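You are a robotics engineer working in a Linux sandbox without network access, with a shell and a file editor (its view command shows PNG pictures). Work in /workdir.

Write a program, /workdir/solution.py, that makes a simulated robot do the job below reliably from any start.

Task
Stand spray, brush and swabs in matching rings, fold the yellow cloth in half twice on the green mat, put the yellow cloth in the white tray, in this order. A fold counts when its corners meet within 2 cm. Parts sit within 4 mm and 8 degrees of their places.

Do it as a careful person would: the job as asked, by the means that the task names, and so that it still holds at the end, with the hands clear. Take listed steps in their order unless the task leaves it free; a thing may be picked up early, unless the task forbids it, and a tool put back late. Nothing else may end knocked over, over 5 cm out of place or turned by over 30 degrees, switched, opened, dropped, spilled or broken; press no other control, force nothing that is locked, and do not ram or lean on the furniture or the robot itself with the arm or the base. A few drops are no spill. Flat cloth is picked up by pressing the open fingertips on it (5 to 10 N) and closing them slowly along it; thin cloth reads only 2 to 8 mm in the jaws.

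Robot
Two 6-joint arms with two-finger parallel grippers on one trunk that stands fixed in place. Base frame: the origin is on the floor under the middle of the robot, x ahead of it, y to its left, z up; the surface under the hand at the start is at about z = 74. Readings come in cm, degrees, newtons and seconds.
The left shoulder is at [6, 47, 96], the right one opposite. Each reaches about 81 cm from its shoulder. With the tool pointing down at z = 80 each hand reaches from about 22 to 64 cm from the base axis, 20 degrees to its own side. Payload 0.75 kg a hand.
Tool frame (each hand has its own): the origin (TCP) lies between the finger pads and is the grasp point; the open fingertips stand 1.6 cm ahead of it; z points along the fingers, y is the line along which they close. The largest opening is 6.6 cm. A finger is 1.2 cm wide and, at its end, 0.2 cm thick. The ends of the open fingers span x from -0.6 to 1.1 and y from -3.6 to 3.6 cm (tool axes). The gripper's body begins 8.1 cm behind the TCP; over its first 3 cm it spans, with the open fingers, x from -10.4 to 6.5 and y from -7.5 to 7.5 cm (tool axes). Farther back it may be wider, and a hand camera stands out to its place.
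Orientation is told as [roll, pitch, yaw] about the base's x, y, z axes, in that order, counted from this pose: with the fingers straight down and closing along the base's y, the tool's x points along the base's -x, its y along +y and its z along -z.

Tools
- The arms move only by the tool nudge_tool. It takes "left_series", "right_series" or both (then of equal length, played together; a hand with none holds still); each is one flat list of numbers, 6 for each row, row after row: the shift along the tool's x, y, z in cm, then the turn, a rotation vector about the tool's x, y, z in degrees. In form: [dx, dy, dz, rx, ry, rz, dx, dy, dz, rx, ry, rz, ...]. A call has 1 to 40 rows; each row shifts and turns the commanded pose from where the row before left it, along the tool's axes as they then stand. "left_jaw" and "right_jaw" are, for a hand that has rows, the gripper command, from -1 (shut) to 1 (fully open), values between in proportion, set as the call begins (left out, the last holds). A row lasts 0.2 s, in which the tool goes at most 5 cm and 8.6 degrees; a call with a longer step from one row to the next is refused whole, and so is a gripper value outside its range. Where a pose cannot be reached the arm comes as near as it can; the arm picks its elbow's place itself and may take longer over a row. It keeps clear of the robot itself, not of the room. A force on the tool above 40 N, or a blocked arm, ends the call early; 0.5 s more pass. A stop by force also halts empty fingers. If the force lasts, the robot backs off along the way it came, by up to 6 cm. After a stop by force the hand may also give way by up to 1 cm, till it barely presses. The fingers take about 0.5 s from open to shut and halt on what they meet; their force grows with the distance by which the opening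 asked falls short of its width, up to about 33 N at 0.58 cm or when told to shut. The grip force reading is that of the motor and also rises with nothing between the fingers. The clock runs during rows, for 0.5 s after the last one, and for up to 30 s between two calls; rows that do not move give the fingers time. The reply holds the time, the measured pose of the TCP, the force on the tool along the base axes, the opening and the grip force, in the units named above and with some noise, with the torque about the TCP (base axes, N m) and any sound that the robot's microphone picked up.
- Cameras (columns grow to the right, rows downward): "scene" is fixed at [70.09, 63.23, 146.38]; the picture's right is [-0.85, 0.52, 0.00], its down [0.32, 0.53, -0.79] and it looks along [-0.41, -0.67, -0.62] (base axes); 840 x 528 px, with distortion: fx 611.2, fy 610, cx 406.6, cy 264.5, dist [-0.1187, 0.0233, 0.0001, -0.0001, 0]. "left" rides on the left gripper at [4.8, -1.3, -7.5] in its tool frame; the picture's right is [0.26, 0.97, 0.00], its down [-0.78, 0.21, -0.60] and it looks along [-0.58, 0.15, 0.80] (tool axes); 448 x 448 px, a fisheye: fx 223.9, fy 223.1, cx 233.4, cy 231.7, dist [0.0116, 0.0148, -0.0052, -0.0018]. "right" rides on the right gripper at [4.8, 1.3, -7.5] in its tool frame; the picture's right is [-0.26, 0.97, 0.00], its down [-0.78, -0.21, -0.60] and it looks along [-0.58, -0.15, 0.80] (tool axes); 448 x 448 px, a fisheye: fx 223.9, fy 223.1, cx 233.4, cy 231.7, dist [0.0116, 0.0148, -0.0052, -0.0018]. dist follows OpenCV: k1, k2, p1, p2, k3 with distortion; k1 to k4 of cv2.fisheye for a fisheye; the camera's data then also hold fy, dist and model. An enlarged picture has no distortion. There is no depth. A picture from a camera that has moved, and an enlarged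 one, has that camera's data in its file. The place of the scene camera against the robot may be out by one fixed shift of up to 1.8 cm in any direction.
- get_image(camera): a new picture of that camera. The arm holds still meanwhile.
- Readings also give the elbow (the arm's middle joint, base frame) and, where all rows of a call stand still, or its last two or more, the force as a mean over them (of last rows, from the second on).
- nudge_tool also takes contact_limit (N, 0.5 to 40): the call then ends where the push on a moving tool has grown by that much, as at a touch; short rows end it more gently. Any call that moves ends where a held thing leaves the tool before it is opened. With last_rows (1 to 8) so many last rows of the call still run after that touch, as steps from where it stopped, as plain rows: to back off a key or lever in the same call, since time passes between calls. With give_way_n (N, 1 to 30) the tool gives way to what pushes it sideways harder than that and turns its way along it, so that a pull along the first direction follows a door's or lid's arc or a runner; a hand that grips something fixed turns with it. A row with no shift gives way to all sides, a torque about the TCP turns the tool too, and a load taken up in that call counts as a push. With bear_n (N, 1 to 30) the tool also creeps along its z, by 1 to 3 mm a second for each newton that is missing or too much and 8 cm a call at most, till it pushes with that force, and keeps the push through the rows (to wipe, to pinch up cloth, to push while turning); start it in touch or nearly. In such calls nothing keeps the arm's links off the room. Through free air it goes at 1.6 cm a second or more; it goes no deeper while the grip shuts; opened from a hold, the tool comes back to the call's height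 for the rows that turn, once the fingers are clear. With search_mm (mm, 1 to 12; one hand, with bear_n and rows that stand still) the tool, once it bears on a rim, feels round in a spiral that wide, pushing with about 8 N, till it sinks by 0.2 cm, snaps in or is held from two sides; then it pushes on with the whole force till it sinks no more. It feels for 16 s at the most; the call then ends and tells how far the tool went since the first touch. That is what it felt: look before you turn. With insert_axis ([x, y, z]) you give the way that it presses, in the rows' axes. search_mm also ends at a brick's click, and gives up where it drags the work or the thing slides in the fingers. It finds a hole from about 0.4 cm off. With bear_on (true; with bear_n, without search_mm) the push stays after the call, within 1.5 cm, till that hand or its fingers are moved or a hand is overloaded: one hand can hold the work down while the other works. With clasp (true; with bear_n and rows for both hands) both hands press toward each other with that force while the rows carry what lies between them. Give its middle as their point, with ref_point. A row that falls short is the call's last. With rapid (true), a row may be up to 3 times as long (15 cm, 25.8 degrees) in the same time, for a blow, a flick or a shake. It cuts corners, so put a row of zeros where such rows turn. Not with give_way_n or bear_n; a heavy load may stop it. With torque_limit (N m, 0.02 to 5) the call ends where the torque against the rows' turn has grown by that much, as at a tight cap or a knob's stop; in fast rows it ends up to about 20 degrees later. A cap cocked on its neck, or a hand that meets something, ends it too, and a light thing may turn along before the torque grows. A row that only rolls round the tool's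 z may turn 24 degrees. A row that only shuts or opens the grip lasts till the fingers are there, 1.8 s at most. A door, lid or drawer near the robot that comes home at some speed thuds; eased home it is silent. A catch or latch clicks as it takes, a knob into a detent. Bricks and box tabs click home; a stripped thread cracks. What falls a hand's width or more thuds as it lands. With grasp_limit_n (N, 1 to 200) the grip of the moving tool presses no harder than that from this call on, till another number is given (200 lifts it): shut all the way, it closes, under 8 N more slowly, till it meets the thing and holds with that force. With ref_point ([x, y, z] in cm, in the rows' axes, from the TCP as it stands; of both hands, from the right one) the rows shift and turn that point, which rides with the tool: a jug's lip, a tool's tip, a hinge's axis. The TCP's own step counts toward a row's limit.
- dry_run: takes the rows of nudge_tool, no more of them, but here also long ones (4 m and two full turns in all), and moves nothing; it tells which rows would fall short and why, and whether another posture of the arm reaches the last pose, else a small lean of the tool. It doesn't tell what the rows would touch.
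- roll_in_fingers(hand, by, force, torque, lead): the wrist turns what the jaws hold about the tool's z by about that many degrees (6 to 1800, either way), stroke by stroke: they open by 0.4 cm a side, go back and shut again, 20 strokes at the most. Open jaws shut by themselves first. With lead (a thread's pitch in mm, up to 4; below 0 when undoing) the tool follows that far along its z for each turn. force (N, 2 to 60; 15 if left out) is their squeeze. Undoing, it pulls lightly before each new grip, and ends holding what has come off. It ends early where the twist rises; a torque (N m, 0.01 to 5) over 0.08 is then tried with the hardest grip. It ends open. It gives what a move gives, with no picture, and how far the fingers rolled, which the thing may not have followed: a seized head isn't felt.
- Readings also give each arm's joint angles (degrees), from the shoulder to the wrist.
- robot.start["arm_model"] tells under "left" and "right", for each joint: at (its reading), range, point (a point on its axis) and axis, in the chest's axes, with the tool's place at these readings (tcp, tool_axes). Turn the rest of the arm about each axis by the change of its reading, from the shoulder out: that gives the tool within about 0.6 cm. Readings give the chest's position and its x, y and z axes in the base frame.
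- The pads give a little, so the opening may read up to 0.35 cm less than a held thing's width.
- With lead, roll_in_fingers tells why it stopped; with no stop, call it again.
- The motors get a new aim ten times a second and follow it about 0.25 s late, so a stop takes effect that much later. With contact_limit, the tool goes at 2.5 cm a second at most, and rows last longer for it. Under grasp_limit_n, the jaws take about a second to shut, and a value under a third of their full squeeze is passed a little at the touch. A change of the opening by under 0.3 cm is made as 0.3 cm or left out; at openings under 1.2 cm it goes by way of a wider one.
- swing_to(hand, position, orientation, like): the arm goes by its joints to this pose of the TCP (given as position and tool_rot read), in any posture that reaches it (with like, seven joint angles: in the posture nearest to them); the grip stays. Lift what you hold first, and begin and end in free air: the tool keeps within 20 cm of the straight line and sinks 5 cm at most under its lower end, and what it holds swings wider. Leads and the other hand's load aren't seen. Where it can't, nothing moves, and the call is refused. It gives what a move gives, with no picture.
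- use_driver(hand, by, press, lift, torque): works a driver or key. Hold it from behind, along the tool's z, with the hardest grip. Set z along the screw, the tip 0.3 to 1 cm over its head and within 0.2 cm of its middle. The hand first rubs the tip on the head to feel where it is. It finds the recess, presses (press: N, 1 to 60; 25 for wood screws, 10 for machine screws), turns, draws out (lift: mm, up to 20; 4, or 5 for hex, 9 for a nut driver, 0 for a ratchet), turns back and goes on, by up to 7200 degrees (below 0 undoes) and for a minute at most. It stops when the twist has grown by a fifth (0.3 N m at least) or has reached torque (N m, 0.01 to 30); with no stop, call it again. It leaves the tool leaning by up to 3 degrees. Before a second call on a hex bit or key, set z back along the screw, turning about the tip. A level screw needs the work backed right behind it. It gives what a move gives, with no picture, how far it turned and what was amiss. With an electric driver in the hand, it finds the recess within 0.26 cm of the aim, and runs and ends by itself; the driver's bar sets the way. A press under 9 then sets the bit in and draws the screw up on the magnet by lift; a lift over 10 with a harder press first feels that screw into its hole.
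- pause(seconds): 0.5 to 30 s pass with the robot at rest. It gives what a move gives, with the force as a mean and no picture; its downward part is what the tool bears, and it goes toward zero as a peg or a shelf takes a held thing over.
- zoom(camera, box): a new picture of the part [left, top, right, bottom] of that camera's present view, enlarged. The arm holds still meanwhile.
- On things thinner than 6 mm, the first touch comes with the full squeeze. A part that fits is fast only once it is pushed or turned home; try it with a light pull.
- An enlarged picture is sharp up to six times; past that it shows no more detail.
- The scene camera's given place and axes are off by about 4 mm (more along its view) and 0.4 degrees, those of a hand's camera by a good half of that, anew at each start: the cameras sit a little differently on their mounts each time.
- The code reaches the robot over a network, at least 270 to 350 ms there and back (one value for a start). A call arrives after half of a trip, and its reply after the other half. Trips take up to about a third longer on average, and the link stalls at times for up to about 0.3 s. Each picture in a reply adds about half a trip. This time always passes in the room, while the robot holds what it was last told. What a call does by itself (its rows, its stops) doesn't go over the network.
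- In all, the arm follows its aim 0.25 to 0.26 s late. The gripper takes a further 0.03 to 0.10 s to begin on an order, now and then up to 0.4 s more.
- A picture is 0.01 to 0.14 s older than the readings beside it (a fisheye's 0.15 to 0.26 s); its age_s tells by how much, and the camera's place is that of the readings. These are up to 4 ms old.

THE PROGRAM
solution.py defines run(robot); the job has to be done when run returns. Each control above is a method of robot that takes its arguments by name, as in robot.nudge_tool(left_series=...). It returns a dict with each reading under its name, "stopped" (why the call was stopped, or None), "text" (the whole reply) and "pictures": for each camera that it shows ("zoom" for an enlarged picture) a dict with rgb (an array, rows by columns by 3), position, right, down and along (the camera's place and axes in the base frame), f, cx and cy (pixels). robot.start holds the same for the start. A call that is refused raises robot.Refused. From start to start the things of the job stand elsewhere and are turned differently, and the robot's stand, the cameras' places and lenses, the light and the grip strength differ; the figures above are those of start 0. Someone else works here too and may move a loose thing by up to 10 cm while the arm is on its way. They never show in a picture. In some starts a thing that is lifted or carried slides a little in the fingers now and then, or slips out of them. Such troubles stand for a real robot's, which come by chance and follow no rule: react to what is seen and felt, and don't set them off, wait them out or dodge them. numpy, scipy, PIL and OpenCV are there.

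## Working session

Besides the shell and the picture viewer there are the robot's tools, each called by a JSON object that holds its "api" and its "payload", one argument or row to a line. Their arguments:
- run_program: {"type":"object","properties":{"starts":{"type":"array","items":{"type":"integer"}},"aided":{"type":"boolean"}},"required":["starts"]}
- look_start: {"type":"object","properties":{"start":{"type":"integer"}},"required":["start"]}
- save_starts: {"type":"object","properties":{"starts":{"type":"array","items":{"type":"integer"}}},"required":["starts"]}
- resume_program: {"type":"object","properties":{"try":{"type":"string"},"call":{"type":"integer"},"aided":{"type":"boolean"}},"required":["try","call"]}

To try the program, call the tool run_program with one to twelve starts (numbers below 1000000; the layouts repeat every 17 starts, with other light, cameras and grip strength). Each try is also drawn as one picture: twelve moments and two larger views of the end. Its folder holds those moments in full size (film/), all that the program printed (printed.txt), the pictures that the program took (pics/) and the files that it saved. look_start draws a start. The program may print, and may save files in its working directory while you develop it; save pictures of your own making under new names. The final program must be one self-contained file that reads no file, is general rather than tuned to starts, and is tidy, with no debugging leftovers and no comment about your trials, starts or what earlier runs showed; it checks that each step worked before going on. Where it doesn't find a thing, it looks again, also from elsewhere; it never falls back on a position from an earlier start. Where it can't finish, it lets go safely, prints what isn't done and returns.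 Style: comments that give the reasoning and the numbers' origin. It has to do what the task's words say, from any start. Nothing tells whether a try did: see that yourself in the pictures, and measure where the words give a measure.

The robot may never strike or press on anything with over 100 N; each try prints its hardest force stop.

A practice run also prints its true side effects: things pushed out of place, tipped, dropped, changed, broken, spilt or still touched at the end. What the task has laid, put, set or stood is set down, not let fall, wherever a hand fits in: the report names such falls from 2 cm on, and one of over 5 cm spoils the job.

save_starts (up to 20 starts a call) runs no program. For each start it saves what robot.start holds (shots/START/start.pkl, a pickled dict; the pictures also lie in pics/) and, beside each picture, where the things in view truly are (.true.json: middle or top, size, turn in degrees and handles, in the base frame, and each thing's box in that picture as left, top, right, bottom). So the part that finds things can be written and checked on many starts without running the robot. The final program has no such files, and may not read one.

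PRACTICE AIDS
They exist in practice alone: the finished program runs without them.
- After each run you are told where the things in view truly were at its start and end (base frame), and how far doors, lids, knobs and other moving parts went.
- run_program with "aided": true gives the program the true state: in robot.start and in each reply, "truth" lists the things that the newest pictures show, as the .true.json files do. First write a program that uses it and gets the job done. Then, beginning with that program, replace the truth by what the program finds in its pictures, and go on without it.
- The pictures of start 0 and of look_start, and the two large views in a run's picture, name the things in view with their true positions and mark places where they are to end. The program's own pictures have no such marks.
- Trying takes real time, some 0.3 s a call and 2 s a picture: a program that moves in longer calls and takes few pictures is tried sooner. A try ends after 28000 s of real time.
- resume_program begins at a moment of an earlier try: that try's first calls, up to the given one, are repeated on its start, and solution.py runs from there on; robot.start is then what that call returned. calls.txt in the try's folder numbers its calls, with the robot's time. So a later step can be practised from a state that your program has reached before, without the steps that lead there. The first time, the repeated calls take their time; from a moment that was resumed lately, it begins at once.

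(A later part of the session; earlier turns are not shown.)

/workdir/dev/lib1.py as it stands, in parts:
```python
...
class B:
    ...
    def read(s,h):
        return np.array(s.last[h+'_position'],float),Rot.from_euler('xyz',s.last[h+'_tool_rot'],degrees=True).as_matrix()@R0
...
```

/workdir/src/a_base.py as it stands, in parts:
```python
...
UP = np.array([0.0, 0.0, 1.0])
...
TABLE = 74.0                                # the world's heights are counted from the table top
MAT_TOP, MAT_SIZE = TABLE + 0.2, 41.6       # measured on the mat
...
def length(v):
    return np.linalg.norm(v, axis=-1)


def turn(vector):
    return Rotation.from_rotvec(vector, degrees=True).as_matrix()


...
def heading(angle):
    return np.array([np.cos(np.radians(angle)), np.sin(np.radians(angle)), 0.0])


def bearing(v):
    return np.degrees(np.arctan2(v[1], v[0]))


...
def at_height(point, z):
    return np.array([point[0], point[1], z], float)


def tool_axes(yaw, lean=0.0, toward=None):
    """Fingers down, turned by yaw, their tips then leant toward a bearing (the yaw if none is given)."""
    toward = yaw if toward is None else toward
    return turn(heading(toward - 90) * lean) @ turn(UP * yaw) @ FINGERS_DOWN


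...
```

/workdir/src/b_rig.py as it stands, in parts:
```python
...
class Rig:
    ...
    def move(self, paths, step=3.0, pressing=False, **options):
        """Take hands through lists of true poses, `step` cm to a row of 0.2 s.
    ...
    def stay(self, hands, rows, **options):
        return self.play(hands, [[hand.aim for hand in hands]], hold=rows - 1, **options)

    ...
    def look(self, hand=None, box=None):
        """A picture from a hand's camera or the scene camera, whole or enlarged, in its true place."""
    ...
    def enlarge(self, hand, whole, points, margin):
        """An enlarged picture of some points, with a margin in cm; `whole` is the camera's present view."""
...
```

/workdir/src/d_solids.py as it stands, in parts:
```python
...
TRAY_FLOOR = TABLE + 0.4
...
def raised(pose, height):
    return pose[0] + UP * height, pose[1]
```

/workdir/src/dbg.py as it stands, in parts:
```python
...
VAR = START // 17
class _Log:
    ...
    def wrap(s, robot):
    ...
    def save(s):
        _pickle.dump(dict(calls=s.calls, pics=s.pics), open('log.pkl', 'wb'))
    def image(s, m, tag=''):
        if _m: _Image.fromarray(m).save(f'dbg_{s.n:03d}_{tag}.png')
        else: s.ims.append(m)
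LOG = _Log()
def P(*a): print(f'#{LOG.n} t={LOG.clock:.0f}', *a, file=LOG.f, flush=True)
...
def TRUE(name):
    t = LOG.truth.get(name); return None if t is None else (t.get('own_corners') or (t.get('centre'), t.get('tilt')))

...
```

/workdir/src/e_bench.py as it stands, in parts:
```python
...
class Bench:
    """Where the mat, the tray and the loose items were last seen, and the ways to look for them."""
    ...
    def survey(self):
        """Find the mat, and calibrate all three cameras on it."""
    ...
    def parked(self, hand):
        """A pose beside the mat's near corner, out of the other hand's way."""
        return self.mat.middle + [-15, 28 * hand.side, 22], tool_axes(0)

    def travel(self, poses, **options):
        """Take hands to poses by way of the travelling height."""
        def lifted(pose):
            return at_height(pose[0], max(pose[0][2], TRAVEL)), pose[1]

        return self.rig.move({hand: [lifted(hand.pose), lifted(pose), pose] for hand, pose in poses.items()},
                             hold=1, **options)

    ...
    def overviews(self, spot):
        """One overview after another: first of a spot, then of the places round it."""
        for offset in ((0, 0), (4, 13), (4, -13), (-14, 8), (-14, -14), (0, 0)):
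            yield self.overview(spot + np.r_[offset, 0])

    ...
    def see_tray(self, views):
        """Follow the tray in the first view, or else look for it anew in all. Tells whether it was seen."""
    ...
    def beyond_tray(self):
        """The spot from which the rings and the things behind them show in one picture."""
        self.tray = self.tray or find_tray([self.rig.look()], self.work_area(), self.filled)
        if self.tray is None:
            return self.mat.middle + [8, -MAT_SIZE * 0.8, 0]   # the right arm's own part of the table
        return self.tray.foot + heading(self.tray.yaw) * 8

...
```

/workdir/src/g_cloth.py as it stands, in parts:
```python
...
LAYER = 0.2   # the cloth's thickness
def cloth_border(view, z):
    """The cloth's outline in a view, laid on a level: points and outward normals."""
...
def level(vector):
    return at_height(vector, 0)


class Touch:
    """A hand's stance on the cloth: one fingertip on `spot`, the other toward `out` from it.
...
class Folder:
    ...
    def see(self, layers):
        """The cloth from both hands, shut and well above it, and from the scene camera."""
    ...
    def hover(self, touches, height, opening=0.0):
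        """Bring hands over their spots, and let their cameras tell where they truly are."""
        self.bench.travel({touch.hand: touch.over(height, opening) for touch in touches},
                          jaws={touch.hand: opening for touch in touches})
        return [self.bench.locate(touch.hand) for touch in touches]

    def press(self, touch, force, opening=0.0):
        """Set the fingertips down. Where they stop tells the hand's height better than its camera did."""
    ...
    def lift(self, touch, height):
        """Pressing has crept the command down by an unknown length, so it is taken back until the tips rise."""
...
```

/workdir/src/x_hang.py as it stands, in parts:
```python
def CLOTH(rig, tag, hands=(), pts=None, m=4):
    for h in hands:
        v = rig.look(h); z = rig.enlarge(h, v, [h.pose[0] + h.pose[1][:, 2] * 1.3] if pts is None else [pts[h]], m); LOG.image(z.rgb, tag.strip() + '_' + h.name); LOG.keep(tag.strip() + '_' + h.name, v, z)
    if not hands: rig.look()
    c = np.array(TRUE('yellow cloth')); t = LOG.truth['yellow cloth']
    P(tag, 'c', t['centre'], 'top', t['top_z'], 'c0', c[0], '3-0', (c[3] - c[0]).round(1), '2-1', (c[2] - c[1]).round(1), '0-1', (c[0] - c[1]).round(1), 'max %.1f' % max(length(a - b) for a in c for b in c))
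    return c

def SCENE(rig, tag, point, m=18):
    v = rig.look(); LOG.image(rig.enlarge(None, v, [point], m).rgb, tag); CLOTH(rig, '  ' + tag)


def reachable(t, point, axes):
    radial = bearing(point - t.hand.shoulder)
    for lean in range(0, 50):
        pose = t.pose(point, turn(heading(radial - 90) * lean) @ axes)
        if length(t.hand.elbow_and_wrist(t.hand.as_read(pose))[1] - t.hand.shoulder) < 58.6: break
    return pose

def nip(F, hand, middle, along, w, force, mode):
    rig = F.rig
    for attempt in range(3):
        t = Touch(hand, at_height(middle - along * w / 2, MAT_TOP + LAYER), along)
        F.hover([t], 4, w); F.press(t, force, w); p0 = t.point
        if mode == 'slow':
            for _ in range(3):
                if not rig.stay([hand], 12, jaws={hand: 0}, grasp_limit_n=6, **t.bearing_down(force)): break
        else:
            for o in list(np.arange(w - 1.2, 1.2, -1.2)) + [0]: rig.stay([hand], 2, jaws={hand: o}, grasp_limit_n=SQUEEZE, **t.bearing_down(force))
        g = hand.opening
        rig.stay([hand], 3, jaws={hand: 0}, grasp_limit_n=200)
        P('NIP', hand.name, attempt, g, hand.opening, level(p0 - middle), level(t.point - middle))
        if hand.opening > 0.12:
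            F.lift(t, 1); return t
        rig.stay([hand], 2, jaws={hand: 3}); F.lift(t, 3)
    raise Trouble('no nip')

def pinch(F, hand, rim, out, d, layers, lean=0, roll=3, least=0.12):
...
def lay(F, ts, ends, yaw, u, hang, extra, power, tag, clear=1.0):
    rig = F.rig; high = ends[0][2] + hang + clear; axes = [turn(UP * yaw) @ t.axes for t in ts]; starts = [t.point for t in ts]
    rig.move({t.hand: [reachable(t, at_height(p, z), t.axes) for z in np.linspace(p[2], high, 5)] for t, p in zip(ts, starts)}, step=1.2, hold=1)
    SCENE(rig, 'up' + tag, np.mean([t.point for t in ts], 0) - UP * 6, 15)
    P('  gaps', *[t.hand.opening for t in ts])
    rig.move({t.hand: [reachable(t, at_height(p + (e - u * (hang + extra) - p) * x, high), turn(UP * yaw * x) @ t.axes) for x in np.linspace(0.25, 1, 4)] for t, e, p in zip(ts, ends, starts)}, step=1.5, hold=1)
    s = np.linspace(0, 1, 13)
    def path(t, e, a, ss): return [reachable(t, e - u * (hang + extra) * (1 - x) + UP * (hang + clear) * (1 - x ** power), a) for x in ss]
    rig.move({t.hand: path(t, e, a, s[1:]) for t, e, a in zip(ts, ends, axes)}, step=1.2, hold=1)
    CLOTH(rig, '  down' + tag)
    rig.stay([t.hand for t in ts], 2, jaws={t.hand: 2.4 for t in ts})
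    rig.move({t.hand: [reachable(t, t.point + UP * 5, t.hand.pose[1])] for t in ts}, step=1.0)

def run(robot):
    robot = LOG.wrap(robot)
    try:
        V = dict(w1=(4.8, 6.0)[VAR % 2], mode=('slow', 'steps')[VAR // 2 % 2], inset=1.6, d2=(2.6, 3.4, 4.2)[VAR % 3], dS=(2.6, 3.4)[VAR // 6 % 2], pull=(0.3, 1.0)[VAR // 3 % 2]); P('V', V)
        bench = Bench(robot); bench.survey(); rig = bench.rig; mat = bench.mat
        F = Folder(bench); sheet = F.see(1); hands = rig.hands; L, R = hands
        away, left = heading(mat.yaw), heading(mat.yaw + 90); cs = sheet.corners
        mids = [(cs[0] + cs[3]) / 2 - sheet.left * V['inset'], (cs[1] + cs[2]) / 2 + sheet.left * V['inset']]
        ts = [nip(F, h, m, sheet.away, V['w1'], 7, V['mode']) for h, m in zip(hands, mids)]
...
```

```bash
cd /workdir/src; cp x_hang.py old/x_hang_020.py; rm x_fold.py; python3 - <<'EOF'
s = open('x_hang.py').read()
s = s.replace('''def nip(F, hand, middle, along, w, force, mode):
    rig = F.rig
    for attempt in range(3):
        t = Touch(hand, at_height(middle - along * w / 2, MAT_TOP + LAYER), along)
        F.hover([t], 4, w); F.press(t, force, w); p0 = t.point
''', '''def nip(F, hand, middle, along, w, force, mode, lean=0, layers=1, edge=None, low=False):
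    rig = F.rig
    for attempt in range(3):
        t = Touch(hand, at_height(middle - along * w / 2, MAT_TOP + LAYER * layers), along, 0, lean)
        view, = F.hover([t], 4, w)
        if edge is not None:
            out, inset = edge
            pts, nrm = cloth_border(view, MAT_TOP + LAYER)
            use = (nrm @ out > 0.8) & (np.abs((pts - middle) @ along) < 3) & (np.abs((pts - middle) @ out - inset) < 1.5)
            if use.sum() > 5:
                d = np.median((pts[use] - middle) @ out) - inset; t.spot = t.spot + out * d; P('  edge', hand.name, use.sum(), round(d, 2))
        F.press(t, force, w); p0 = t.point
        if edge is not None: v = rig.look(hand); LOG.image(rig.enlarge(hand, v, [t.point], 5).rgb, 'pressed')
''')
s = s.replace('''            F.lift(t, 1); return t
        rig.stay([hand], 2, jaws={hand: 3})''', '''            F.lift(t, 1)
            if edge is not None: v = rig.look(hand); LOG.image(rig.enlarge(hand, v, [t.point], 5).rgb, 'nipped')
            return t
        rig.stay([hand], 2, jaws={hand: 3})''')
s = s[:s.index('def run(robot)')] + '''def transfer(F, bench, sheet, out, V):
    rig, R = F.rig, bench.right
    for views in bench.overviews(bench.beyond_tray()):
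        if bench.see_tray(views): break
    tray = bench.tray; o = sheet.outline; side = np.cross(UP, out)
    out = max((sheet.away, -sheet.away, sheet.left, -sheet.left), key=lambda d: d @ out); side = np.cross(UP, out)
    middle = out * ((o @ out).max() + (o @ out).min()) / 2 + side * ((o @ side).max() + (o @ side).min()) / 2 + UP * MAT_TOP
    rim = middle + out * ((o[np.abs((o - middle) @ side) < 1] - middle) @ out).max(); span = 2 * length(rim - middle)
    t = pinch(F, R, rim, out, V['d'], 4)
    u = heading(tray.yaw + (-90 if out[0] > 0 else 180)); yaw = wrap(bearing(u) - bearing(out)); hang = span - 1.3
    end = at_height(tray.well + u * (span / 2 - 0.8), TRAY_FLOOR + 1.0); axes = turn(UP * yaw) @ t.axes
    high = TABLE + hang + 5; p = t.point
    rig.move({R: [reachable(t, at_height(p - out * x * 3, p[2] + (high - p[2]) * x), t.axes) for x in np.linspace(0.2, 1, 5)]}, step=1.2, hold=1)
    SCENE(rig, 'upT', t.point - UP * 7, 13)
    start = end - u * (hang + V['extra']); p = t.point
    rig.move({R: [reachable(t, at_height(p + (start - p) * x, high), turn(UP * yaw * x) @ t.axes) for x in np.linspace(0.2, 1, 5)]}, step=1.5, hold=3)
    SCENE(rig, 'overT', t.point - UP * 9, 15)
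    rig.move({R: [reachable(t, start + u * (hang + V['extra']) * x + UP * (hang + 1) * (1 - x ** 1.4), axes) for x in np.linspace(0, 1, 13)]}, step=1.2, hold=1)
    CLOTH(rig, '  laid')
    rig.stay([R], 2, jaws={R: 2.4})
    rig.move({R: [raised(R.pose, 6)]}, step=1.0)
    bench.travel({R: (at_height(tray.well - heading(0) * 5, TABLE + 18), tool_axes(0))}, jaws={R: 6.6})
    CLOTH(rig, 'TRAY', [R], {R: tray.well}, 12); P('well', tray.well, TRUE('white tray'))

def run(robot):
    robot = LOG.wrap(robot)
    try:
        V = dict(lip=(0.4, 0.75)[VAR % 2], u=(1, -1)[VAR // 2 % 2], spine=(1.2, 1.8, 0.9)[VAR // 4 % 3], d=3.2, extra=(1.0, 4.0)[VAR // 3 % 2]); P('V', V)
        bench = Bench(robot); bench.survey(); rig = bench.rig; mat = bench.mat
        F = Folder(bench); sheet = F.see(1); hands = rig.hands; L, R = hands
        away, left = heading(mat.yaw), heading(mat.yaw + 90); cs = sheet.corners
        mids = [(cs[0] + cs[3]) / 2 - sheet.left * 1.6, (cs[1] + cs[2]) / 2 + sheet.left * 1.6]
        ts = [nip(F, h, m, sheet.away, 4.8, 7, 'slow') for h, m in zip(hands, mids)]
        half = length(mids[0] - mids[1]) / 2; yaw = wrap(mat.yaw - bearing(ts[0].point - ts[1].point) + 90)
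        centre = mat.middle + left * np.clip(5 - mat.middle[1], -4, 4)
        ends = [centre - away * 3.0 + left * half * h.side + UP * 0.6 for h in hands]
        lay(F, ts, ends, yaw, away, 16.1 - 2.4, 5, 1.4, '1', 2.0)
        sheet = F.see(2); cs = sheet.corners; CLOTH(rig, 'FOLD1', [R], {R: sheet.middle}, 12)
        def rim(a, b, out):
            m = (a + b) / 2; o = sheet.outline; near = o[np.abs((o - m) @ sheet.left) < 1.0]
            return m + out * ((near - m) @ out).max()
        N, S = rim(cs[0], cs[1], -sheet.away), rim(cs[2], cs[3], sheet.away)
        bench.travel({L: (mat.middle + [-2, 24, 18], tool_axes(0))}, step=4.0)
        tN = nip(F, R, N + sheet.away * V['lip'], sheet.left, 4.8, 7, 'slow', lean=22, edge=(-sheet.away, V['lip']))
        tS = nip(F, L, S - sheet.away * V['spine'], sheet.left, 4.8, 7, 'slow', layers=2, edge=(sheet.away, V['spine']))
        ts = [tS, tN]; apart = level(tS.point - tN.point); half = length(apart) / 2; u = away * V['u']
        end = at_height(mat.middle, MAT_TOP + 0.9); end[1] = 0; end[0] = 46 if V['u'] > 0 else 31
        lay(F, ts, [end + left * half, end - left * half], wrap(mat.yaw + 90 - bearing(apart)), u, 16.1 - 2.4, 5, 1.4, '2', 2.0)
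        sheet = F.see(4); CLOTH(rig, 'FOLD2', [R], {R: sheet.middle}, 11)
        bench.travel({L: bench.parked(L)}, step=4.0)
        transfer(F, bench, sheet, u, V)
    except Exception as e:
        import traceback; P('TROUBLE', traceback.format_exc()[-700:])
    finally:
        LOG.save()
'''
# the pair turns about its common middle while it is carried
s = s.replace('''    rig.move({t.hand: [reachable(t, at_height(p + (e - u * (hang + extra) - p) * x, high), turn(UP * yaw * x) @ t.axes) for x in np.linspace(0.25, 1, 4)] for t, e, p in zip(ts, ends, starts)}, step=1.5, hold=1)
''', '''    m0, m1 = np.mean(starts, 0), np.mean(ends, 0) - u * (hang + extra)
    def carried(e, p, x): return at_height(m0 + (m1 - m0) * x + turn(UP * yaw * x) @ ((p - m0) * (1 - x) + x * turn(-UP * yaw) @ (e - np.mean(ends, 0))), high)
    rig.move({t.hand: [reachable(t, carried(e, p, x), turn(UP * yaw * x) @ t.axes) for x in np.linspace(0.1, 1, 10)] for t, e, p in zip(ts, ends, starts)}, step=1.5, hold=1)
    if tag == '2': SCENE(rig, 'turned' + tag, np.mean([t.point for t in ts], 0) - UP * 6, 15); P('  gaps', *[t.hand.opening for t in ts])
''')
open('x_hang.py', 'w').write(s)
EOF
./mk.sh b_rig.py c_mat.py d_solids.py e_bench.py f_items.py g_cloth.py x_hang.py
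```

```text
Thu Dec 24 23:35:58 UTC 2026
```

{"api": "run_program", "payload": {
  "starts": [0,24,38,64,70,100,105,128,141,153,177,191],
  "aided": true
}}

```text
start 0: the program ran to its end; ended at 197 s after 112 calls; force stops 0; side effects: none; picture: runs/021_start0/film.png
truly, at the start (base frame, cm): screen spray middle [61.4, -45.0, 79.6], turned 40.0 degrees; dust brush middle [69.0, -16.5, 78.2], turned 88.0 degrees; swab tube middle [67.9, -31.0, 78.0], turned -88.0 degrees; yellow cloth middle [46.0, 7.0, 74.3], its own corners [[27.6, 22.0, 74.3], [31.1, -10.2, 74.3], [63.3, -7.4, 74.3], [59.8, 24.8, 74.3]], 100% lying open; green mat top [47.3, 8.0, 74.2], turned 90.0 degrees; white tray top [39.1, -25.0, 74.4], turned 90.0 degrees; battery cell middle [34.8, -43.0, 75.5], turned -90.0 degrees; battery cell middle [38.8, -43.0, 75.5], turned 90.0 degrees; white tray middle [41.8, -25.0, 75.7], turned -90.0 degrees; battery cell middle [42.8, -43.0, 75.5], turned 90.0 degrees; battery cell middle [46.8, -43.0, 75.5], turned -90.0 degrees; cell rest middle [44.8, -43.0, 74.5], turned -90.0 degrees; battery cell middle [50.8, -43.0, 75.5], turned -90.0 degrees; battery cell middle [54.8, -43.0, 75.5], turned 90.0 degrees; lower battery shell middle [44.8, -64.0, 74.6], turned -90.0 degrees
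truly, at the end (base frame, cm): screen spray middle [61.4, -45.0, 79.6], turned 40.0 degrees; dust brush middle [69.0, -16.5, 78.2], turned 88.0 degrees; swab tube middle [67.9, -31.0, 78.0], turned -88.0 degrees; yellow cloth middle [40.6, -27.7, 76.0], its own corners [[33.6, -20.7, 74.5], [36.3, -25.3, 74.5], [35.0, -23.3, 74.5], [34.0, -22.8, 74.6]], 21% lying open; green mat top [47.3, 8.0, 74.2], turned 90.0 degrees; white tray top [39.1, -25.0, 74.4], turned 90.0 degrees; white tray middle [41.8, -25.0, 75.7], turned -90.0 degrees; battery cell middle [34.8, -43.0, 75.5], turned -90.0 degrees; battery cell middle [38.8, -43.0, 75.5], turned 90.0 degrees; battery cell middle [42.8, -43.0, 75.5], turned 90.0 degrees; cell rest middle [44.8, -43.0, 74.5], turned -90.0 degrees; battery cell middle [46.8, -43.0, 75.5], turned -90.0 degrees; battery cell middle [50.8, -43.0, 75.5], turned -90.0 degrees; battery cell middle [54.8, -43.0, 75.5], turned 90.0 degrees; port board middle [48.8, 58.8, 75.6], turned -90.0 degrees; phone battery middle [48.7, 65.4, 75.7], turned -90.0 degrees

start 24: the program ran to its end; ended at 214 s after 115 calls; force stops 0; side effects: none; picture: runs/021_start24/film.png
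truly, at the start (base frame, cm): screen spray middle [67.1, -28.9, 79.6], turned -89.0 degrees; dust brush middle [61.1, -39.8, 78.2], turned 88.0 degrees; swab tube middle [60.5, -25.8, 78.0], turned -92.0 degrees; yellow cloth middle [49.2, 7.8, 74.3], its own corners [[32.6, 24.6, 74.3], [32.7, -7.7, 74.3], [65.0, -8.3, 74.3], [64.9, 24.0, 74.3]], 100% lying open; green mat top [47.3, 8.0, 74.2], turned 90.0 degrees; white tray top [39.1, -25.0, 74.4], turned 90.0 degrees; minus contact middle [35.6, -83.1, 75.5], turned -90.0 degrees; bridge contact middle [42.2, -83.1, 75.5], turned -90.0 degrees; contact rest middle [44.8, -85.5, 74.5], turned -90.0 degrees; lower battery shell middle [44.8, -64.0, 74.6], turned -90.0 degrees; white tray middle [41.8, -25.0, 75.7], turned -90.0 degrees; upper battery shell middle [56.3, -64.0, 74.7], turned -90.0 degrees; battery cell middle [34.8, -43.0, 75.5], turned -90.0 degrees; battery cell middle [38.8, -43.0, 75.5], turned 90.0 degrees
truly, at the end (base frame, cm): screen spray middle [67.1, -28.9, 79.6], turned -89.0 degrees; dust brush middle [61.1, -39.8, 78.2], turned 88.0 degrees; swab tube middle [60.5, -25.8, 78.0], turned -92.0 degrees; yellow cloth middle [40.7, -28.5, 75.9], its own corners [[35.2, -19.9, 74.5], [31.9, -26.7, 74.5], [32.8, -21.4, 74.5], [37.2, -19.4, 74.5]], 23% lying open; green mat top [47.3, 8.0, 74.2], turned 90.0 degrees; white tray top [39.0, -25.8, 74.4], turned 91.0 degrees; white tray middle [41.7, -25.8, 75.7], turned -89.0 degrees; battery cell middle [34.8, -43.0, 75.5], turned -90.0 degrees; battery cell middle [38.8, -43.0, 75.5], turned 90.0 degrees; battery cell middle [42.8, -43.0, 75.5], turned 90.0 degrees; cell rest middle [44.8, -43.0, 74.5], turned -90.0 degrees; battery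 cell middle [46.8, -43.0, 75.5], turned -90.0 degrees; battery cell middle [50.8, -43.0, 75.5], turned -90.0 degrees; battery cell middle [54.8, -43.0, 75.5], turned 90.0 degrees; port board middle [48.8, 58.8, 75.6], turned -90.0 degrees; loudspeaker middle [54.7, 58.8, 75.7], turned -90.0 degrees

start 38: the program ran to its end; ended at 213 s after 115 calls; force stops 0; side effects: none; picture: runs/021_start38/film.png
truly, at the start (base frame, cm): screen spray middle [63.7, -40.5, 79.6], turned -136.0 degrees; dust brush middle [59.7, -25.6, 78.2], turned -145.0 degrees; swab tube middle [68.8, -22.5, 78.0], turned -136.0 degrees; yellow cloth middle [47.5, 6.2, 74.3], its own corners [[29.7, 21.9, 74.3], [32.0, -10.4, 74.3], [64.2, -8.8, 74.3], [62.0, 23.4, 74.3]], 100% lying open; green mat top [47.3, 3.0, 74.2], turned 90.0 degrees; white tray top [39.1, -30.0, 74.4], turned 90.0 degrees; minus contact middle [35.6, -88.1, 75.5], turned -90.0 degrees; bridge contact middle [42.2, -88.1, 75.5], turned -90.0 degrees; lower battery shell middle [44.8, -69.0, 74.6], turned -90.0 degrees; contact rest middle [44.8, -90.5, 74.5], turned -90.0 degrees; battery cell middle [34.8, -48.0, 75.5], turned -90.0 degrees; upper battery shell middle [56.3, -69.0, 74.7], turned -90.0 degrees; battery cell middle [38.8, -48.0, 75.5], turned 90.0 degrees; battery cell middle [42.8, -48.0, 75.5], turned 90.0 degrees; cell rest middle [44.8, -48.0, 74.5], turned -90.0 degrees
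truly, at the end (base frame, cm): screen spray middle [63.7, -40.5, 79.6], turned -136.0 degrees; dust brush middle [59.7, -25.6, 78.2], turned -145.0 degrees; swab tube middle [68.8, -22.5, 78.0], turned -136.0 degrees; yellow cloth middle [37.6, -29.6, 75.7], its own corners [[38.9, -36.5, 74.5], [46.0, -32.2, 74.6], [44.1, -39.5, 74.5], [41.6, -37.9, 74.5]], 24% lying open; green mat top [47.3, 3.0, 74.2], turned 90.0 degrees; white tray top [39.1, -30.0, 74.4], turned 90.0 degrees; white tray middle [41.8, -30.0, 75.7], turned -90.0 degrees; battery cell middle [34.8, -48.0, 75.5], turned -90.0 degrees; battery cell middle [38.8, -48.0, 75.5], turned 90.0 degrees; battery cell middle [42.8, -48.0, 75.5], turned 90.0 degrees; cell rest middle [44.8, -48.0, 74.5], turned -90.0 degrees; battery cell middle [46.8, -48.0, 75.5], turned -90.0 degrees; battery cell middle [50.8, -48.0, 75.5], turned -90.0 degrees; battery cell middle [54.8, -48.0, 75.5], turned 90.0 degrees; port board middle [48.8, 53.8, 75.6], turned -90.0 degrees; loudspeaker middle [54.7, 53.8, 75.7], turned -90.0 degrees

start 64: the program ran to its end; ended at 218 s after 112 calls; force stops 0; side effects: none; picture: runs/021_start64/film.png
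truly, at the start (base frame, cm): screen spray middle [66.5, -18.6, 79.6], turned 165.0 degrees; dust brush middle [65.7, -30.4, 78.2], turned -76.0 degrees; swab tube middle [60.9, -41.2, 78.0], turned 7.0 degrees; yellow cloth middle [45.7, 5.7, 74.3], its own corners [[27.6, 21.0, 74.3], [30.5, -11.2, 74.3], [62.7, -9.0, 74.3], [59.8, 23.2, 74.3]], 100% lying open; green mat top [47.3, 8.0, 74.2], turned 90.0 degrees; white tray top [39.1, -25.0, 74.4], turned 90.0 degrees; white tray middle [41.8, -25.0, 75.7], turned -90.0 degrees; battery cell middle [38.8, -43.0, 75.5], turned 90.0 degrees; battery cell middle [34.8, -43.0, 75.5], turned -90.0 degrees; battery cell middle [42.8, -43.0, 75.5], turned 90.0 degrees; battery cell middle [46.8, -43.0, 75.5], turned -90.0 degrees; cell rest middle [44.8, -43.0, 74.5], turned -90.0 degrees; battery cell middle [50.8, -43.0, 75.5], turned -90.0 degrees; battery cell middle [54.8, -43.0, 75.5], turned 90.0 degrees
truly, at the end (base frame, cm): screen spray middle [66.5, -18.6, 79.6], turned 165.0 degrees; dust brush middle [65.7, -30.4, 78.2], turned -76.0 degrees; swab tube middle [60.9, -41.2, 78.0], turned 7.0 degrees; yellow cloth middle [37.8, -24.5, 75.2], its own corners [[46.8, -32.8, 74.5], [46.7, -27.5, 75.0], [47.4, -27.2, 74.8], [48.0, -29.4, 74.5]], 28% lying open; green mat top [47.3, 8.0, 74.2], turned 90.0 degrees; white tray top [39.1, -25.0, 74.4], turned 90.0 degrees; white tray middle [41.8, -25.0, 75.7], turned -90.0 degrees; battery cell middle [34.8, -43.0, 75.5], turned -90.0 degrees; battery cell middle [38.8, -43.0, 75.5], turned 90.0 degrees; battery cell middle [42.8, -43.0, 75.5], turned 90.0 degrees; cell rest middle [44.8, -43.0, 74.5], turned -90.0 degrees; battery cell middle [46.8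, -43.0, 75.5], turned -90.0 degrees; battery cell middle [50.8, -43.0, 75.5], turned -90.0 degrees; battery cell middle [54.8, -43.0, 75.5], turned 90.0 degrees; port board middle [48.8, 58.8, 75.6], turned -90.0 degrees; loudspeaker middle [54.7, 58.8, 75.7], turned -90.0 degrees

start 70: the program ran to its end; ended at 212 s after 112 calls; force stops 0; side effects: none; picture: runs/021_start70/film.png
truly, at the start (base frame, cm): screen spray middle [71.4, -23.9, 79.6], turned 0.0 degrees; dust brush middle [58.7, -35.9, 78.2], turned -178.0 degrees; swab tube middle [58.8, -26.3, 78.0], turned -145.0 degrees; yellow cloth middle [50.5, -1.5, 74.3], its own corners [[31.9, 13.1, 74.3], [35.9, -18.9, 74.3], [68.0, -15.5, 74.3], [64.0, 16.5, 74.3]], 100% lying open; green mat top [47.3, -2.0, 74.2], turned 90.0 degrees; white tray top [39.1, -35.0, 74.4], turned 90.0 degrees; white tray middle [41.8, -35.0, 75.7], turned -90.0 degrees; battery cell middle [42.8, -53.0, 75.5], turned 90.0 degrees; battery cell middle [46.8, -53.0, 75.5], turned -90.0 degrees; battery cell middle [38.8, -53.0, 75.5], turned 90.0 degrees; battery cell middle [50.8, -53.0, 75.5], turned -90.0 degrees; battery cell middle [34.8, -53.0, 75.5], turned -90.0 degrees; cell rest middle [44.8, -53.0, 74.5], turned -90.0 degrees; battery cell middle [54.8, -53.0, 75.5], turned 90.0 degrees
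truly, at the end (base frame, cm): screen spray middle [71.4, -23.9, 79.6], turned 0.0 degrees; dust brush middle [58.7, -35.9, 78.2], turned -178.0 degrees; swab tube middle [58.8, -26.3, 78.0], turned -145.0 degrees; yellow cloth middle [39.5, -30.4, 75.8], its own corners [[35.3, -29.1, 74.5], [37.3, -29.5, 74.5], [44.5, -18.5, 74.3], [45.1, -16.1, 74.4]], 29% lying open; green mat top [47.3, -2.0, 74.2], turned 90.0 degrees; white tray top [39.1, -35.0, 74.4], turned 90.0 degrees; white tray middle [41.8, -35.0, 75.7], turned -90.0 degrees; battery cell middle [34.8, -53.0, 75.5], turned -90.0 degrees; battery cell middle [38.8, -53.0, 75.5], turned 90.0 degrees; battery cell middle [42.8, -53.0, 75.5], turned 90.0 degrees; cell rest middle [44.8, -53.0, 74.5], turned -90.0 degrees; battery cell middle [46.8, -53.0, 75.5], turned -90.0 degrees; battery cell middle [50.8, -53.0, 75.5], turned -90.0 degrees; battery cell middle [54.8, -53.0, 75.5], turned 90.0 degrees; port board middle [48.8, 48.8, 75.6], turned -90.0 degrees; phone battery middle [48.7, 55.4, 75.7], turned -90.0 degrees

start 100: the program ran to its end; ended at 201 s after 113 calls; force stops 0; side effects: none; picture: runs/021_start100/film.png
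truly, at the start (base frame, cm): screen spray middle [65.6, -42.1, 79.6], turned 99.0 degrees; dust brush middle [62.4, -29.7, 78.2], turned -149.0 degrees; swab tube middle [59.4, -42.3, 78.0], turned 51.0 degrees; yellow cloth middle [46.4, 0.3, 74.3], its own corners [[29.2, 16.6, 74.3], [30.3, -15.7, 74.3], [62.6, -15.3, 74.3], [61.5, 17.0, 74.3]], 100% lying open; green mat top [47.3, -2.0, 74.2], turned 90.0 degrees; white tray top [39.1, -35.0, 74.4], turned 90.0 degrees; battery cell middle [34.8, -53.0, 75.5], turned -90.0 degrees; battery cell middle [38.8, -53.0, 75.5], turned 90.0 degrees; white tray middle [41.8, -35.0, 75.7], turned -90.0 degrees; battery cell middle [42.8, -53.0, 75.5], turned 90.0 degrees; battery cell middle [46.8, -53.0, 75.5], turned -90.0 degrees; cell rest middle [44.8, -53.0, 74.5], turned -90.0 degrees; battery cell middle [50.8, -53.0, 75.5], turned -90.0 degrees; battery cell middle [54.8, -53.0, 75.5], turned 90.0 degrees
truly, at the end (base frame, cm): screen spray middle [65.6, -42.1, 79.6], turned 99.0 degrees; dust brush middle [62.4, -29.7, 78.2], turned -149.0 degrees; swab tube middle [59.4, -42.3, 78.0], turned 51.0 degrees; yellow cloth middle [41.2, -33.4, 76.0], its own corners [[33.2, -28.0, 74.5], [39.6, -27.3, 74.5], [49.7, -21.3, 76.8], [45.7, -21.9, 77.6]], 26% lying open; green mat top [47.3, -2.0, 74.2], turned 90.0 degrees; white tray top [39.1, -35.0, 74.4], turned 90.0 degrees; white tray middle [41.8, -35.0, 75.7], turned -90.0 degrees; battery cell middle [34.8, -53.0, 75.5], turned -90.0 degrees; battery cell middle [38.8, -53.0, 75.5], turned 90.0 degrees; battery cell middle [42.8, -53.0, 75.5], turned 90.0 degrees; cell rest middle [44.8, -53.0, 74.5], turned -90.0 degrees; battery cell middle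 [46.8, -53.0, 75.5], turned -90.0 degrees; battery cell middle [50.8, -53.0, 75.5], turned -90.0 degrees; battery cell middle [54.8, -53.0, 75.5], turned 90.0 degrees; port board middle [48.8, 48.8, 75.6], turned -90.0 degrees; phone battery middle [48.7, 55.4, 75.7], turned -90.0 degrees

start 105: the program ran to its end; ended at 212 s after 112 calls; force stops 0; side effects: none; picture: runs/021_start105/film.png
truly, at the start (base frame, cm): screen spray middle [63.0, -22.0, 79.6], turned 85.0 degrees; dust brush middle [58.3, -20.8, 78.2], turned 3.0 degrees; swab tube middle [67.3, -28.1, 78.0], turned 127.0 degrees; yellow cloth middle [45.0, 7.6, 74.3], its own corners [[26.8, 22.7, 74.3], [30.0, -9.4, 74.3], [62.2, -6.9, 74.3], [58.9, 25.3, 74.3]], 100% lying open; green mat top [47.3, 8.0, 74.2], turned 90.0 degrees; white tray top [39.1, -25.0, 74.4], turned 90.0 degrees; white tray middle [41.8, -25.0, 75.7], turned -90.0 degrees; battery cell middle [42.8, -43.0, 75.5], turned 90.0 degrees; battery cell middle [38.8, -43.0, 75.5], turned 90.0 degrees; battery cell middle [46.8, -43.0, 75.5], turned -90.0 degrees; battery cell middle [34.8, -43.0, 75.5], turned -90.0 degrees; cell rest middle [44.8, -43.0, 74.5], turned -90.0 degrees; battery cell middle [50.8, -43.0, 75.5], turned -90.0 degrees; battery cell middle [54.8, -43.0, 75.5], turned 90.0 degrees
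truly, at the end (base frame, cm): screen spray middle [63.0, -22.0, 79.6], turned 85.0 degrees; dust brush middle [58.3, -20.8, 78.2], turned 3.0 degrees; swab tube middle [67.3, -28.1, 78.0], turned 127.0 degrees; yellow cloth middle [38.3, -25.8, 75.4], its own corners [[44.0, -28.9, 74.9], [45.6, -30.8, 76.9], [47.0, -30.6, 76.5], [45.8, -32.0, 74.5]], 23% lying open; green mat top [47.3, 8.0, 74.2], turned 90.0 degrees; white tray top [39.1, -25.0, 74.4], turned 90.0 degrees; white tray middle [41.8, -25.0, 75.7], turned -90.0 degrees; battery cell middle [34.8, -43.0, 75.5], turned -90.0 degrees; battery cell middle [38.8, -43.0, 75.5], turned 90.0 degrees; battery cell middle [42.8, -43.0, 75.5], turned 90.0 degrees; cell rest middle [44.8, -43.0, 74.5], turned -90.0 degrees; battery cell middle [46.8, -43.0, 75.5], turned -90.0 degrees; battery cell middle [50.8, -43.0, 75.5], turned -90.0 degrees; battery cell middle [54.8, -43.0, 75.5], turned 90.0 degrees; port board middle [48.8, 58.8, 75.6], turned -90.0 degrees; loudspeaker middle [54.7, 58.8, 75.7], turned -90.0 degrees

start 128: the program ran to its end; ended at 201 s after 113 calls; force stops 0; side effects: none; picture: runs/021_start128/film.png
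truly, at the start (base frame, cm): screen spray middle [60.0, -22.8, 79.6], turned 149.0 degrees; dust brush middle [60.8, -35.2, 78.2], turned -93.0 degrees; swab tube middle [68.4, -33.7, 78.0], turned -13.0 degrees; yellow cloth middle [45.0, 10.9, 74.3], its own corners [[26.7, 25.9, 74.3], [30.1, -6.2, 74.3], [62.2, -3.5, 74.3], [58.8, 28.6, 74.3]], 100% lying open; green mat top [47.3, 8.0, 74.2], turned 90.0 degrees; white tray top [39.1, -25.0, 74.4], turned 90.0 degrees; battery cell middle [42.8, -43.0, 75.5], turned 90.0 degrees; battery cell middle [38.8, -43.0, 75.5], turned 90.0 degrees; battery cell middle [46.8, -43.0, 75.5], turned -90.0 degrees; battery cell middle [34.8, -43.0, 75.5], turned -90.0 degrees; cell rest middle [44.8, -43.0, 74.5], turned -90.0 degrees; battery cell middle [50.8, -43.0, 75.5], turned -90.0 degrees; battery cell middle [54.8, -43.0, 75.5], turned 90.0 degrees; white tray middle [41.8, -25.0, 75.7], turned -90.0 degrees; lower battery shell middle [44.8, -64.0, 74.6], turned -90.0 degrees; upper battery shell middle [56.3, -64.0, 74.7], turned -90.0 degrees
truly, at the end (base frame, cm): screen spray middle [60.0, -22.8, 79.6], turned 149.0 degrees; dust brush middle [60.8, -35.2, 78.2], turned -93.0 degrees; swab tube middle [68.4, -33.7, 78.0], turned -13.0 degrees; yellow cloth middle [37.7, -24.7, 75.5], its own corners [[45.6, -31.0, 74.5], [44.2, -31.5, 75.0], [45.8, -31.6, 74.8], [45.1, -31.9, 74.5]], 24% lying open; green mat top [47.3, 8.0, 74.2], turned 90.0 degrees; white tray top [39.1, -25.0, 74.4], turned 90.0 degrees; white tray middle [41.8, -25.0, 75.7], turned -90.0 degrees; battery cell middle [34.8, -43.0, 75.5], turned -90.0 degrees; battery cell middle [38.8, -43.0, 75.5], turned 90.0 degrees; battery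 cell middle [42.8, -43.0, 75.5], turned 90.0 degrees; cell rest middle [44.8, -43.0, 74.5], turned -90.0 degrees; battery cell middle [46.8, -43.0, 75.5], turned -90.0 degrees; battery cell middle [50.8, -43.0, 75.5], turned -90.0 degrees; battery cell middle [54.8, -43.0, 75.5], turned 90.0 degrees; port board middle [48.8, 58.8, 75.6], turned -90.0 degrees; phone battery middle [48.7, 65.4, 75.7], turned -90.0 degrees

start 141: the program ran to its end; ended at 203 s after 114 calls; force stops 0; side effects: none; picture: runs/021_start141/film.png
truly, at the start (base frame, cm): screen spray middle [72.9, -24.1, 79.6], turned 88.0 degrees; dust brush middle [60.4, -28.3, 78.2], turned -36.0 degrees; swab tube middle [61.7, -41.7, 78.0], turned 133.0 degrees; yellow cloth middle [48.7, -3.0, 74.3], its own corners [[29.2, 10.5, 74.3], [35.2, -21.3, 74.3], [67.0, -16.0, 74.3], [61.1, 15.8, 74.3]], 100% lying open; green mat top [47.3, -2.0, 74.2], turned 90.0 degrees; white tray top [39.1, -35.0, 74.4], turned 90.0 degrees; white tray middle [41.8, -35.0, 75.7], turned -90.0 degrees; battery cell middle [34.8, -53.0, 75.5], turned -90.0 degrees; battery cell middle [38.8, -53.0, 75.5], turned 90.0 degrees; battery cell middle [42.8, -53.0, 75.5], turned 90.0 degrees; battery cell middle [46.8, -53.0, 75.5], turned -90.0 degrees; cell rest middle [44.8, -53.0, 74.5], turned -90.0 degrees; battery cell middle [50.8, -53.0, 75.5], turned -90.0 degrees; battery cell middle [54.8, -53.0, 75.5], turned 90.0 degrees
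truly, at the end (base frame, cm): screen spray middle [72.9, -24.1, 79.6], turned 88.0 degrees; dust brush middle [60.4, -28.3, 78.2], turned -36.0 degrees; swab tube middle [61.7, -41.7, 78.0], turned 133.0 degrees; yellow cloth middle [40.2, -37.4, 75.5], its own corners [[34.3, -29.4, 76.3], [34.5, -32.4, 74.5], [33.3, -28.5, 74.5], [33.1, -29.1, 75.8]], 24% lying open; green mat top [47.3, -2.0, 74.2], turned 90.0 degrees; white tray top [39.1, -35.0, 74.4], turned 90.0 degrees; white tray middle [41.8, -35.0, 75.7], turned -90.0 degrees; battery cell middle [34.8, -53.0, 75.5], turned -90.0 degrees; battery cell middle [38.8, -53.0, 75.5], turned 90.0 degrees; battery cell middle [42.8, -53.0, 75.5], turned 90.0 degrees; cell rest middle [44.8, -53.0, 74.5], turned -90.0 degrees; battery cell middle [46.8, -53.0, 75.5], turned -90.0 degrees; battery cell middle [50.8, -53.0, 75.5], turned -90.0 degrees; battery cell middle [54.8, -53.0, 75.5], turned 90.0 degrees; phone battery middle [48.7, 55.4, 75.7], turned -90.0 degrees; module rest middle [53.3, 53.0, 74.7], turned -90.0 degrees

start 153: the program ran to its end; ended at 219 s after 112 calls; force stops 0; side effects: none; picture: runs/021_start153/film.png
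truly, at the start (base frame, cm): screen spray middle [61.4, -45.0, 79.6], turned 40.0 degrees; dust brush middle [69.0, -16.5, 78.2], turned 88.0 degrees; swab tube middle [67.9, -31.0, 78.0], turned -88.0 degrees; yellow cloth middle [46.0, 7.0, 74.3], its own corners [[27.6, 22.0, 74.3], [31.1, -10.2, 74.3], [63.3, -7.4, 74.3], [59.8, 24.8, 74.3]], 100% lying open; green mat top [47.3, 8.0, 74.2], turned 90.0 degrees; white tray top [39.1, -25.0, 74.4], turned 90.0 degrees; white tray middle [41.8, -25.0, 75.7], turned -90.0 degrees; battery cell middle [42.8, -43.0, 75.5], turned 90.0 degrees; battery cell middle [38.8, -43.0, 75.5], turned 90.0 degrees; battery cell middle [46.8, -43.0, 75.5], turned -90.0 degrees; battery cell middle [34.8, -43.0, 75.5], turned -90.0 degrees; cell rest middle [44.8, -43.0, 74.5], turned -90.0 degrees; battery cell middle [50.8, -43.0, 75.5], turned -90.0 degrees; battery cell middle [54.8, -43.0, 75.5], turned 90.0 degrees
truly, at the end (base frame, cm): screen spray middle [61.4, -45.0, 79.6], turned 40.0 degrees; dust brush middle [69.0, -16.5, 78.2], turned 88.0 degrees; swab tube middle [67.9, -31.0, 78.0], turned -88.0 degrees; yellow cloth middle [39.3, -23.7, 75.8], its own corners [[29.6, -16.6, 74.5], [30.6, -20.0, 74.9], [48.3, -14.7, 77.3], [38.7, -12.2, 74.3]], 32% lying open; green mat top [47.3, 8.0, 74.2], turned 90.0 degrees; white tray top [39.1, -25.0, 74.4], turned 90.0 degrees; white tray middle [41.8, -25.0, 75.7], turned -90.0 degrees; battery cell middle [34.8, -43.0, 75.5], turned -90.0 degrees; battery cell middle [38.8, -43.0, 75.5], turned 90.0 degrees; battery cell middle [42.8, -43.0, 75.5], turned 90.0 degrees; cell rest middle [44.8, -43.0, 74.5], turned -90.0 degrees; battery cell middle [46.8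, -43.0, 75.5], turned -90.0 degrees; battery cell middle [50.8, -43.0, 75.5], turned -90.0 degrees; battery cell middle [54.8, -43.0, 75.5], turned 90.0 degrees; port board middle [48.8, 58.8, 75.6], turned -90.0 degrees; phone battery middle [48.7, 65.4, 75.7], turned -90.0 degrees

start 177: the program ran to its end; ended at 197 s after 112 calls; force stops 0; side effects: none; picture: runs/021_start177/film.png
truly, at the start (base frame, cm): screen spray middle [67.1, -28.9, 79.6], turned -89.0 degrees; dust brush middle [61.1, -39.8, 78.2], turned 88.0 degrees; swab tube middle [60.6, -25.8, 78.0], turned -92.0 degrees; yellow cloth middle [49.2, 7.8, 74.3], its own corners [[32.6, 24.6, 74.3], [32.7, -7.7, 74.3], [65.0, -8.3, 74.3], [64.9, 24.0, 74.3]], 100% lying open; green mat top [47.3, 8.0, 74.2], turned 90.0 degrees; white tray top [39.1, -25.0, 74.4], turned 90.0 degrees; white tray middle [41.8, -25.0, 75.7], turned -90.0 degrees; battery cell middle [34.8, -43.0, 75.5], turned -90.0 degrees; battery cell middle [38.8, -43.0, 75.5], turned 90.0 degrees; battery cell middle [42.8, -43.0, 75.5], turned 90.0 degrees; battery cell middle [46.8, -43.0, 75.5], turned -90.0 degrees; cell rest middle [44.8, -43.0, 74.5], turned -90.0 degrees; battery cell middle [50.8, -43.0, 75.5], turned -90.0 degrees; battery cell middle [54.8, -43.0, 75.5], turned 90.0 degrees
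truly, at the end (base frame, cm): screen spray middle [67.1, -28.9, 79.6], turned -89.0 degrees; dust brush middle [61.1, -39.8, 78.2], turned 88.0 degrees; swab tube middle [60.6, -25.8, 78.0], turned -92.0 degrees; yellow cloth middle [38.1, -25.5, 75.4], its own corners [[43.4, -28.7, 74.8], [45.6, -29.4, 77.5], [46.3, -32.6, 74.7], [45.8, -32.9, 74.5]], 26% lying open; green mat top [47.3, 8.0, 74.2], turned 90.0 degrees; white tray top [39.1, -25.0, 74.4], turned 90.0 degrees; white tray middle [41.8, -25.0, 75.7], turned -90.0 degrees; battery cell middle [34.8, -43.0, 75.5], turned -90.0 degrees; battery cell middle [38.8, -43.0, 75.5], turned 90.0 degrees; battery cell middle [42.8, -43.0, 75.5], turned 90.0 degrees; cell rest middle [44.8, -43.0, 74.5], turned -90.0 degrees; battery cell middle [46.8, -43.0, 75.5], turned -90.0 degrees; battery cell middle [50.8, -43.0, 75.5], turned -90.0 degrees; battery cell middle [54.8, -43.0, 75.5], turned 90.0 degrees; port board middle [48.8, 58.8, 75.6], turned -90.0 degrees; phone battery middle [48.7, 65.4, 75.7], turned -90.0 degrees

start 191: the program ran to its end; ended at 197 s after 111 calls; force stops 0; side effects: none; picture: runs/021_start191/film.png
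truly, at the start (base frame, cm): screen spray middle [63.7, -40.5, 79.6], turned -136.0 degrees; dust brush middle [59.7, -25.6, 78.2], turned -145.0 degrees; swab tube middle [68.8, -22.5, 78.0], turned -136.0 degrees; yellow cloth middle [47.5, 6.2, 74.3], its own corners [[29.7, 21.9, 74.3], [32.0, -10.4, 74.3], [64.2, -8.8, 74.3], [62.0, 23.4, 74.3]], 100% lying open; green mat top [47.3, 3.0, 74.2], turned 90.0 degrees; white tray top [39.1, -30.0, 74.4], turned 90.0 degrees; white tray middle [41.8, -30.0, 75.7], turned -90.0 degrees; battery cell middle [34.8, -48.0, 75.5], turned -90.0 degrees; battery cell middle [38.8, -48.0, 75.5], turned 90.0 degrees; battery cell middle [42.8, -48.0, 75.5], turned 90.0 degrees; battery cell middle [46.8, -48.0, 75.5], turned -90.0 degrees; cell rest middle [44.8, -48.0, 74.5], turned -90.0 degrees; battery cell middle [50.8, -48.0, 75.5], turned -90.0 degrees; battery cell middle [54.8, -48.0, 75.5], turned 90.0 degrees
truly, at the end (base frame, cm): screen spray middle [63.7, -40.5, 79.6], turned -136.0 degrees; dust brush middle [59.7, -25.6, 78.2], turned -145.0 degrees; swab tube middle [68.8, -22.5, 78.0], turned -136.0 degrees; yellow cloth middle [38.7, -29.9, 75.3], its own corners [[46.8, -35.8, 74.5], [45.2, -35.2, 75.6], [47.2, -35.3, 76.0], [47.2, -36.2, 75.9]], 24% lying open; green mat top [47.3, 3.0, 74.2], turned 90.0 degrees; white tray top [39.1, -30.0, 74.4], turned 90.0 degrees; white tray middle [41.8, -30.0, 75.7], turned -90.0 degrees; battery cell middle [34.8, -48.0, 75.5], turned -90.0 degrees; battery cell middle [38.8, -48.0, 75.5], turned 90.0 degrees; battery cell middle [42.8, -48.0, 75.5], turned 90.0 degrees; cell rest middle [44.8, -48.0, 74.5], turned -90.0 degrees; battery cell middle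 [46.8, -48.0, 75.5], turned -90.0 degrees; battery cell middle [50.8, -48.0, 75.5], turned -90.0 degrees; battery cell middle [54.8, -48.0, 75.5], turned 90.0 degrees; port board middle [48.8, 53.8, 75.6], turned -90.0 degrees; phone battery middle [48.7, 60.4, 75.7], turned -90.0 degrees
```

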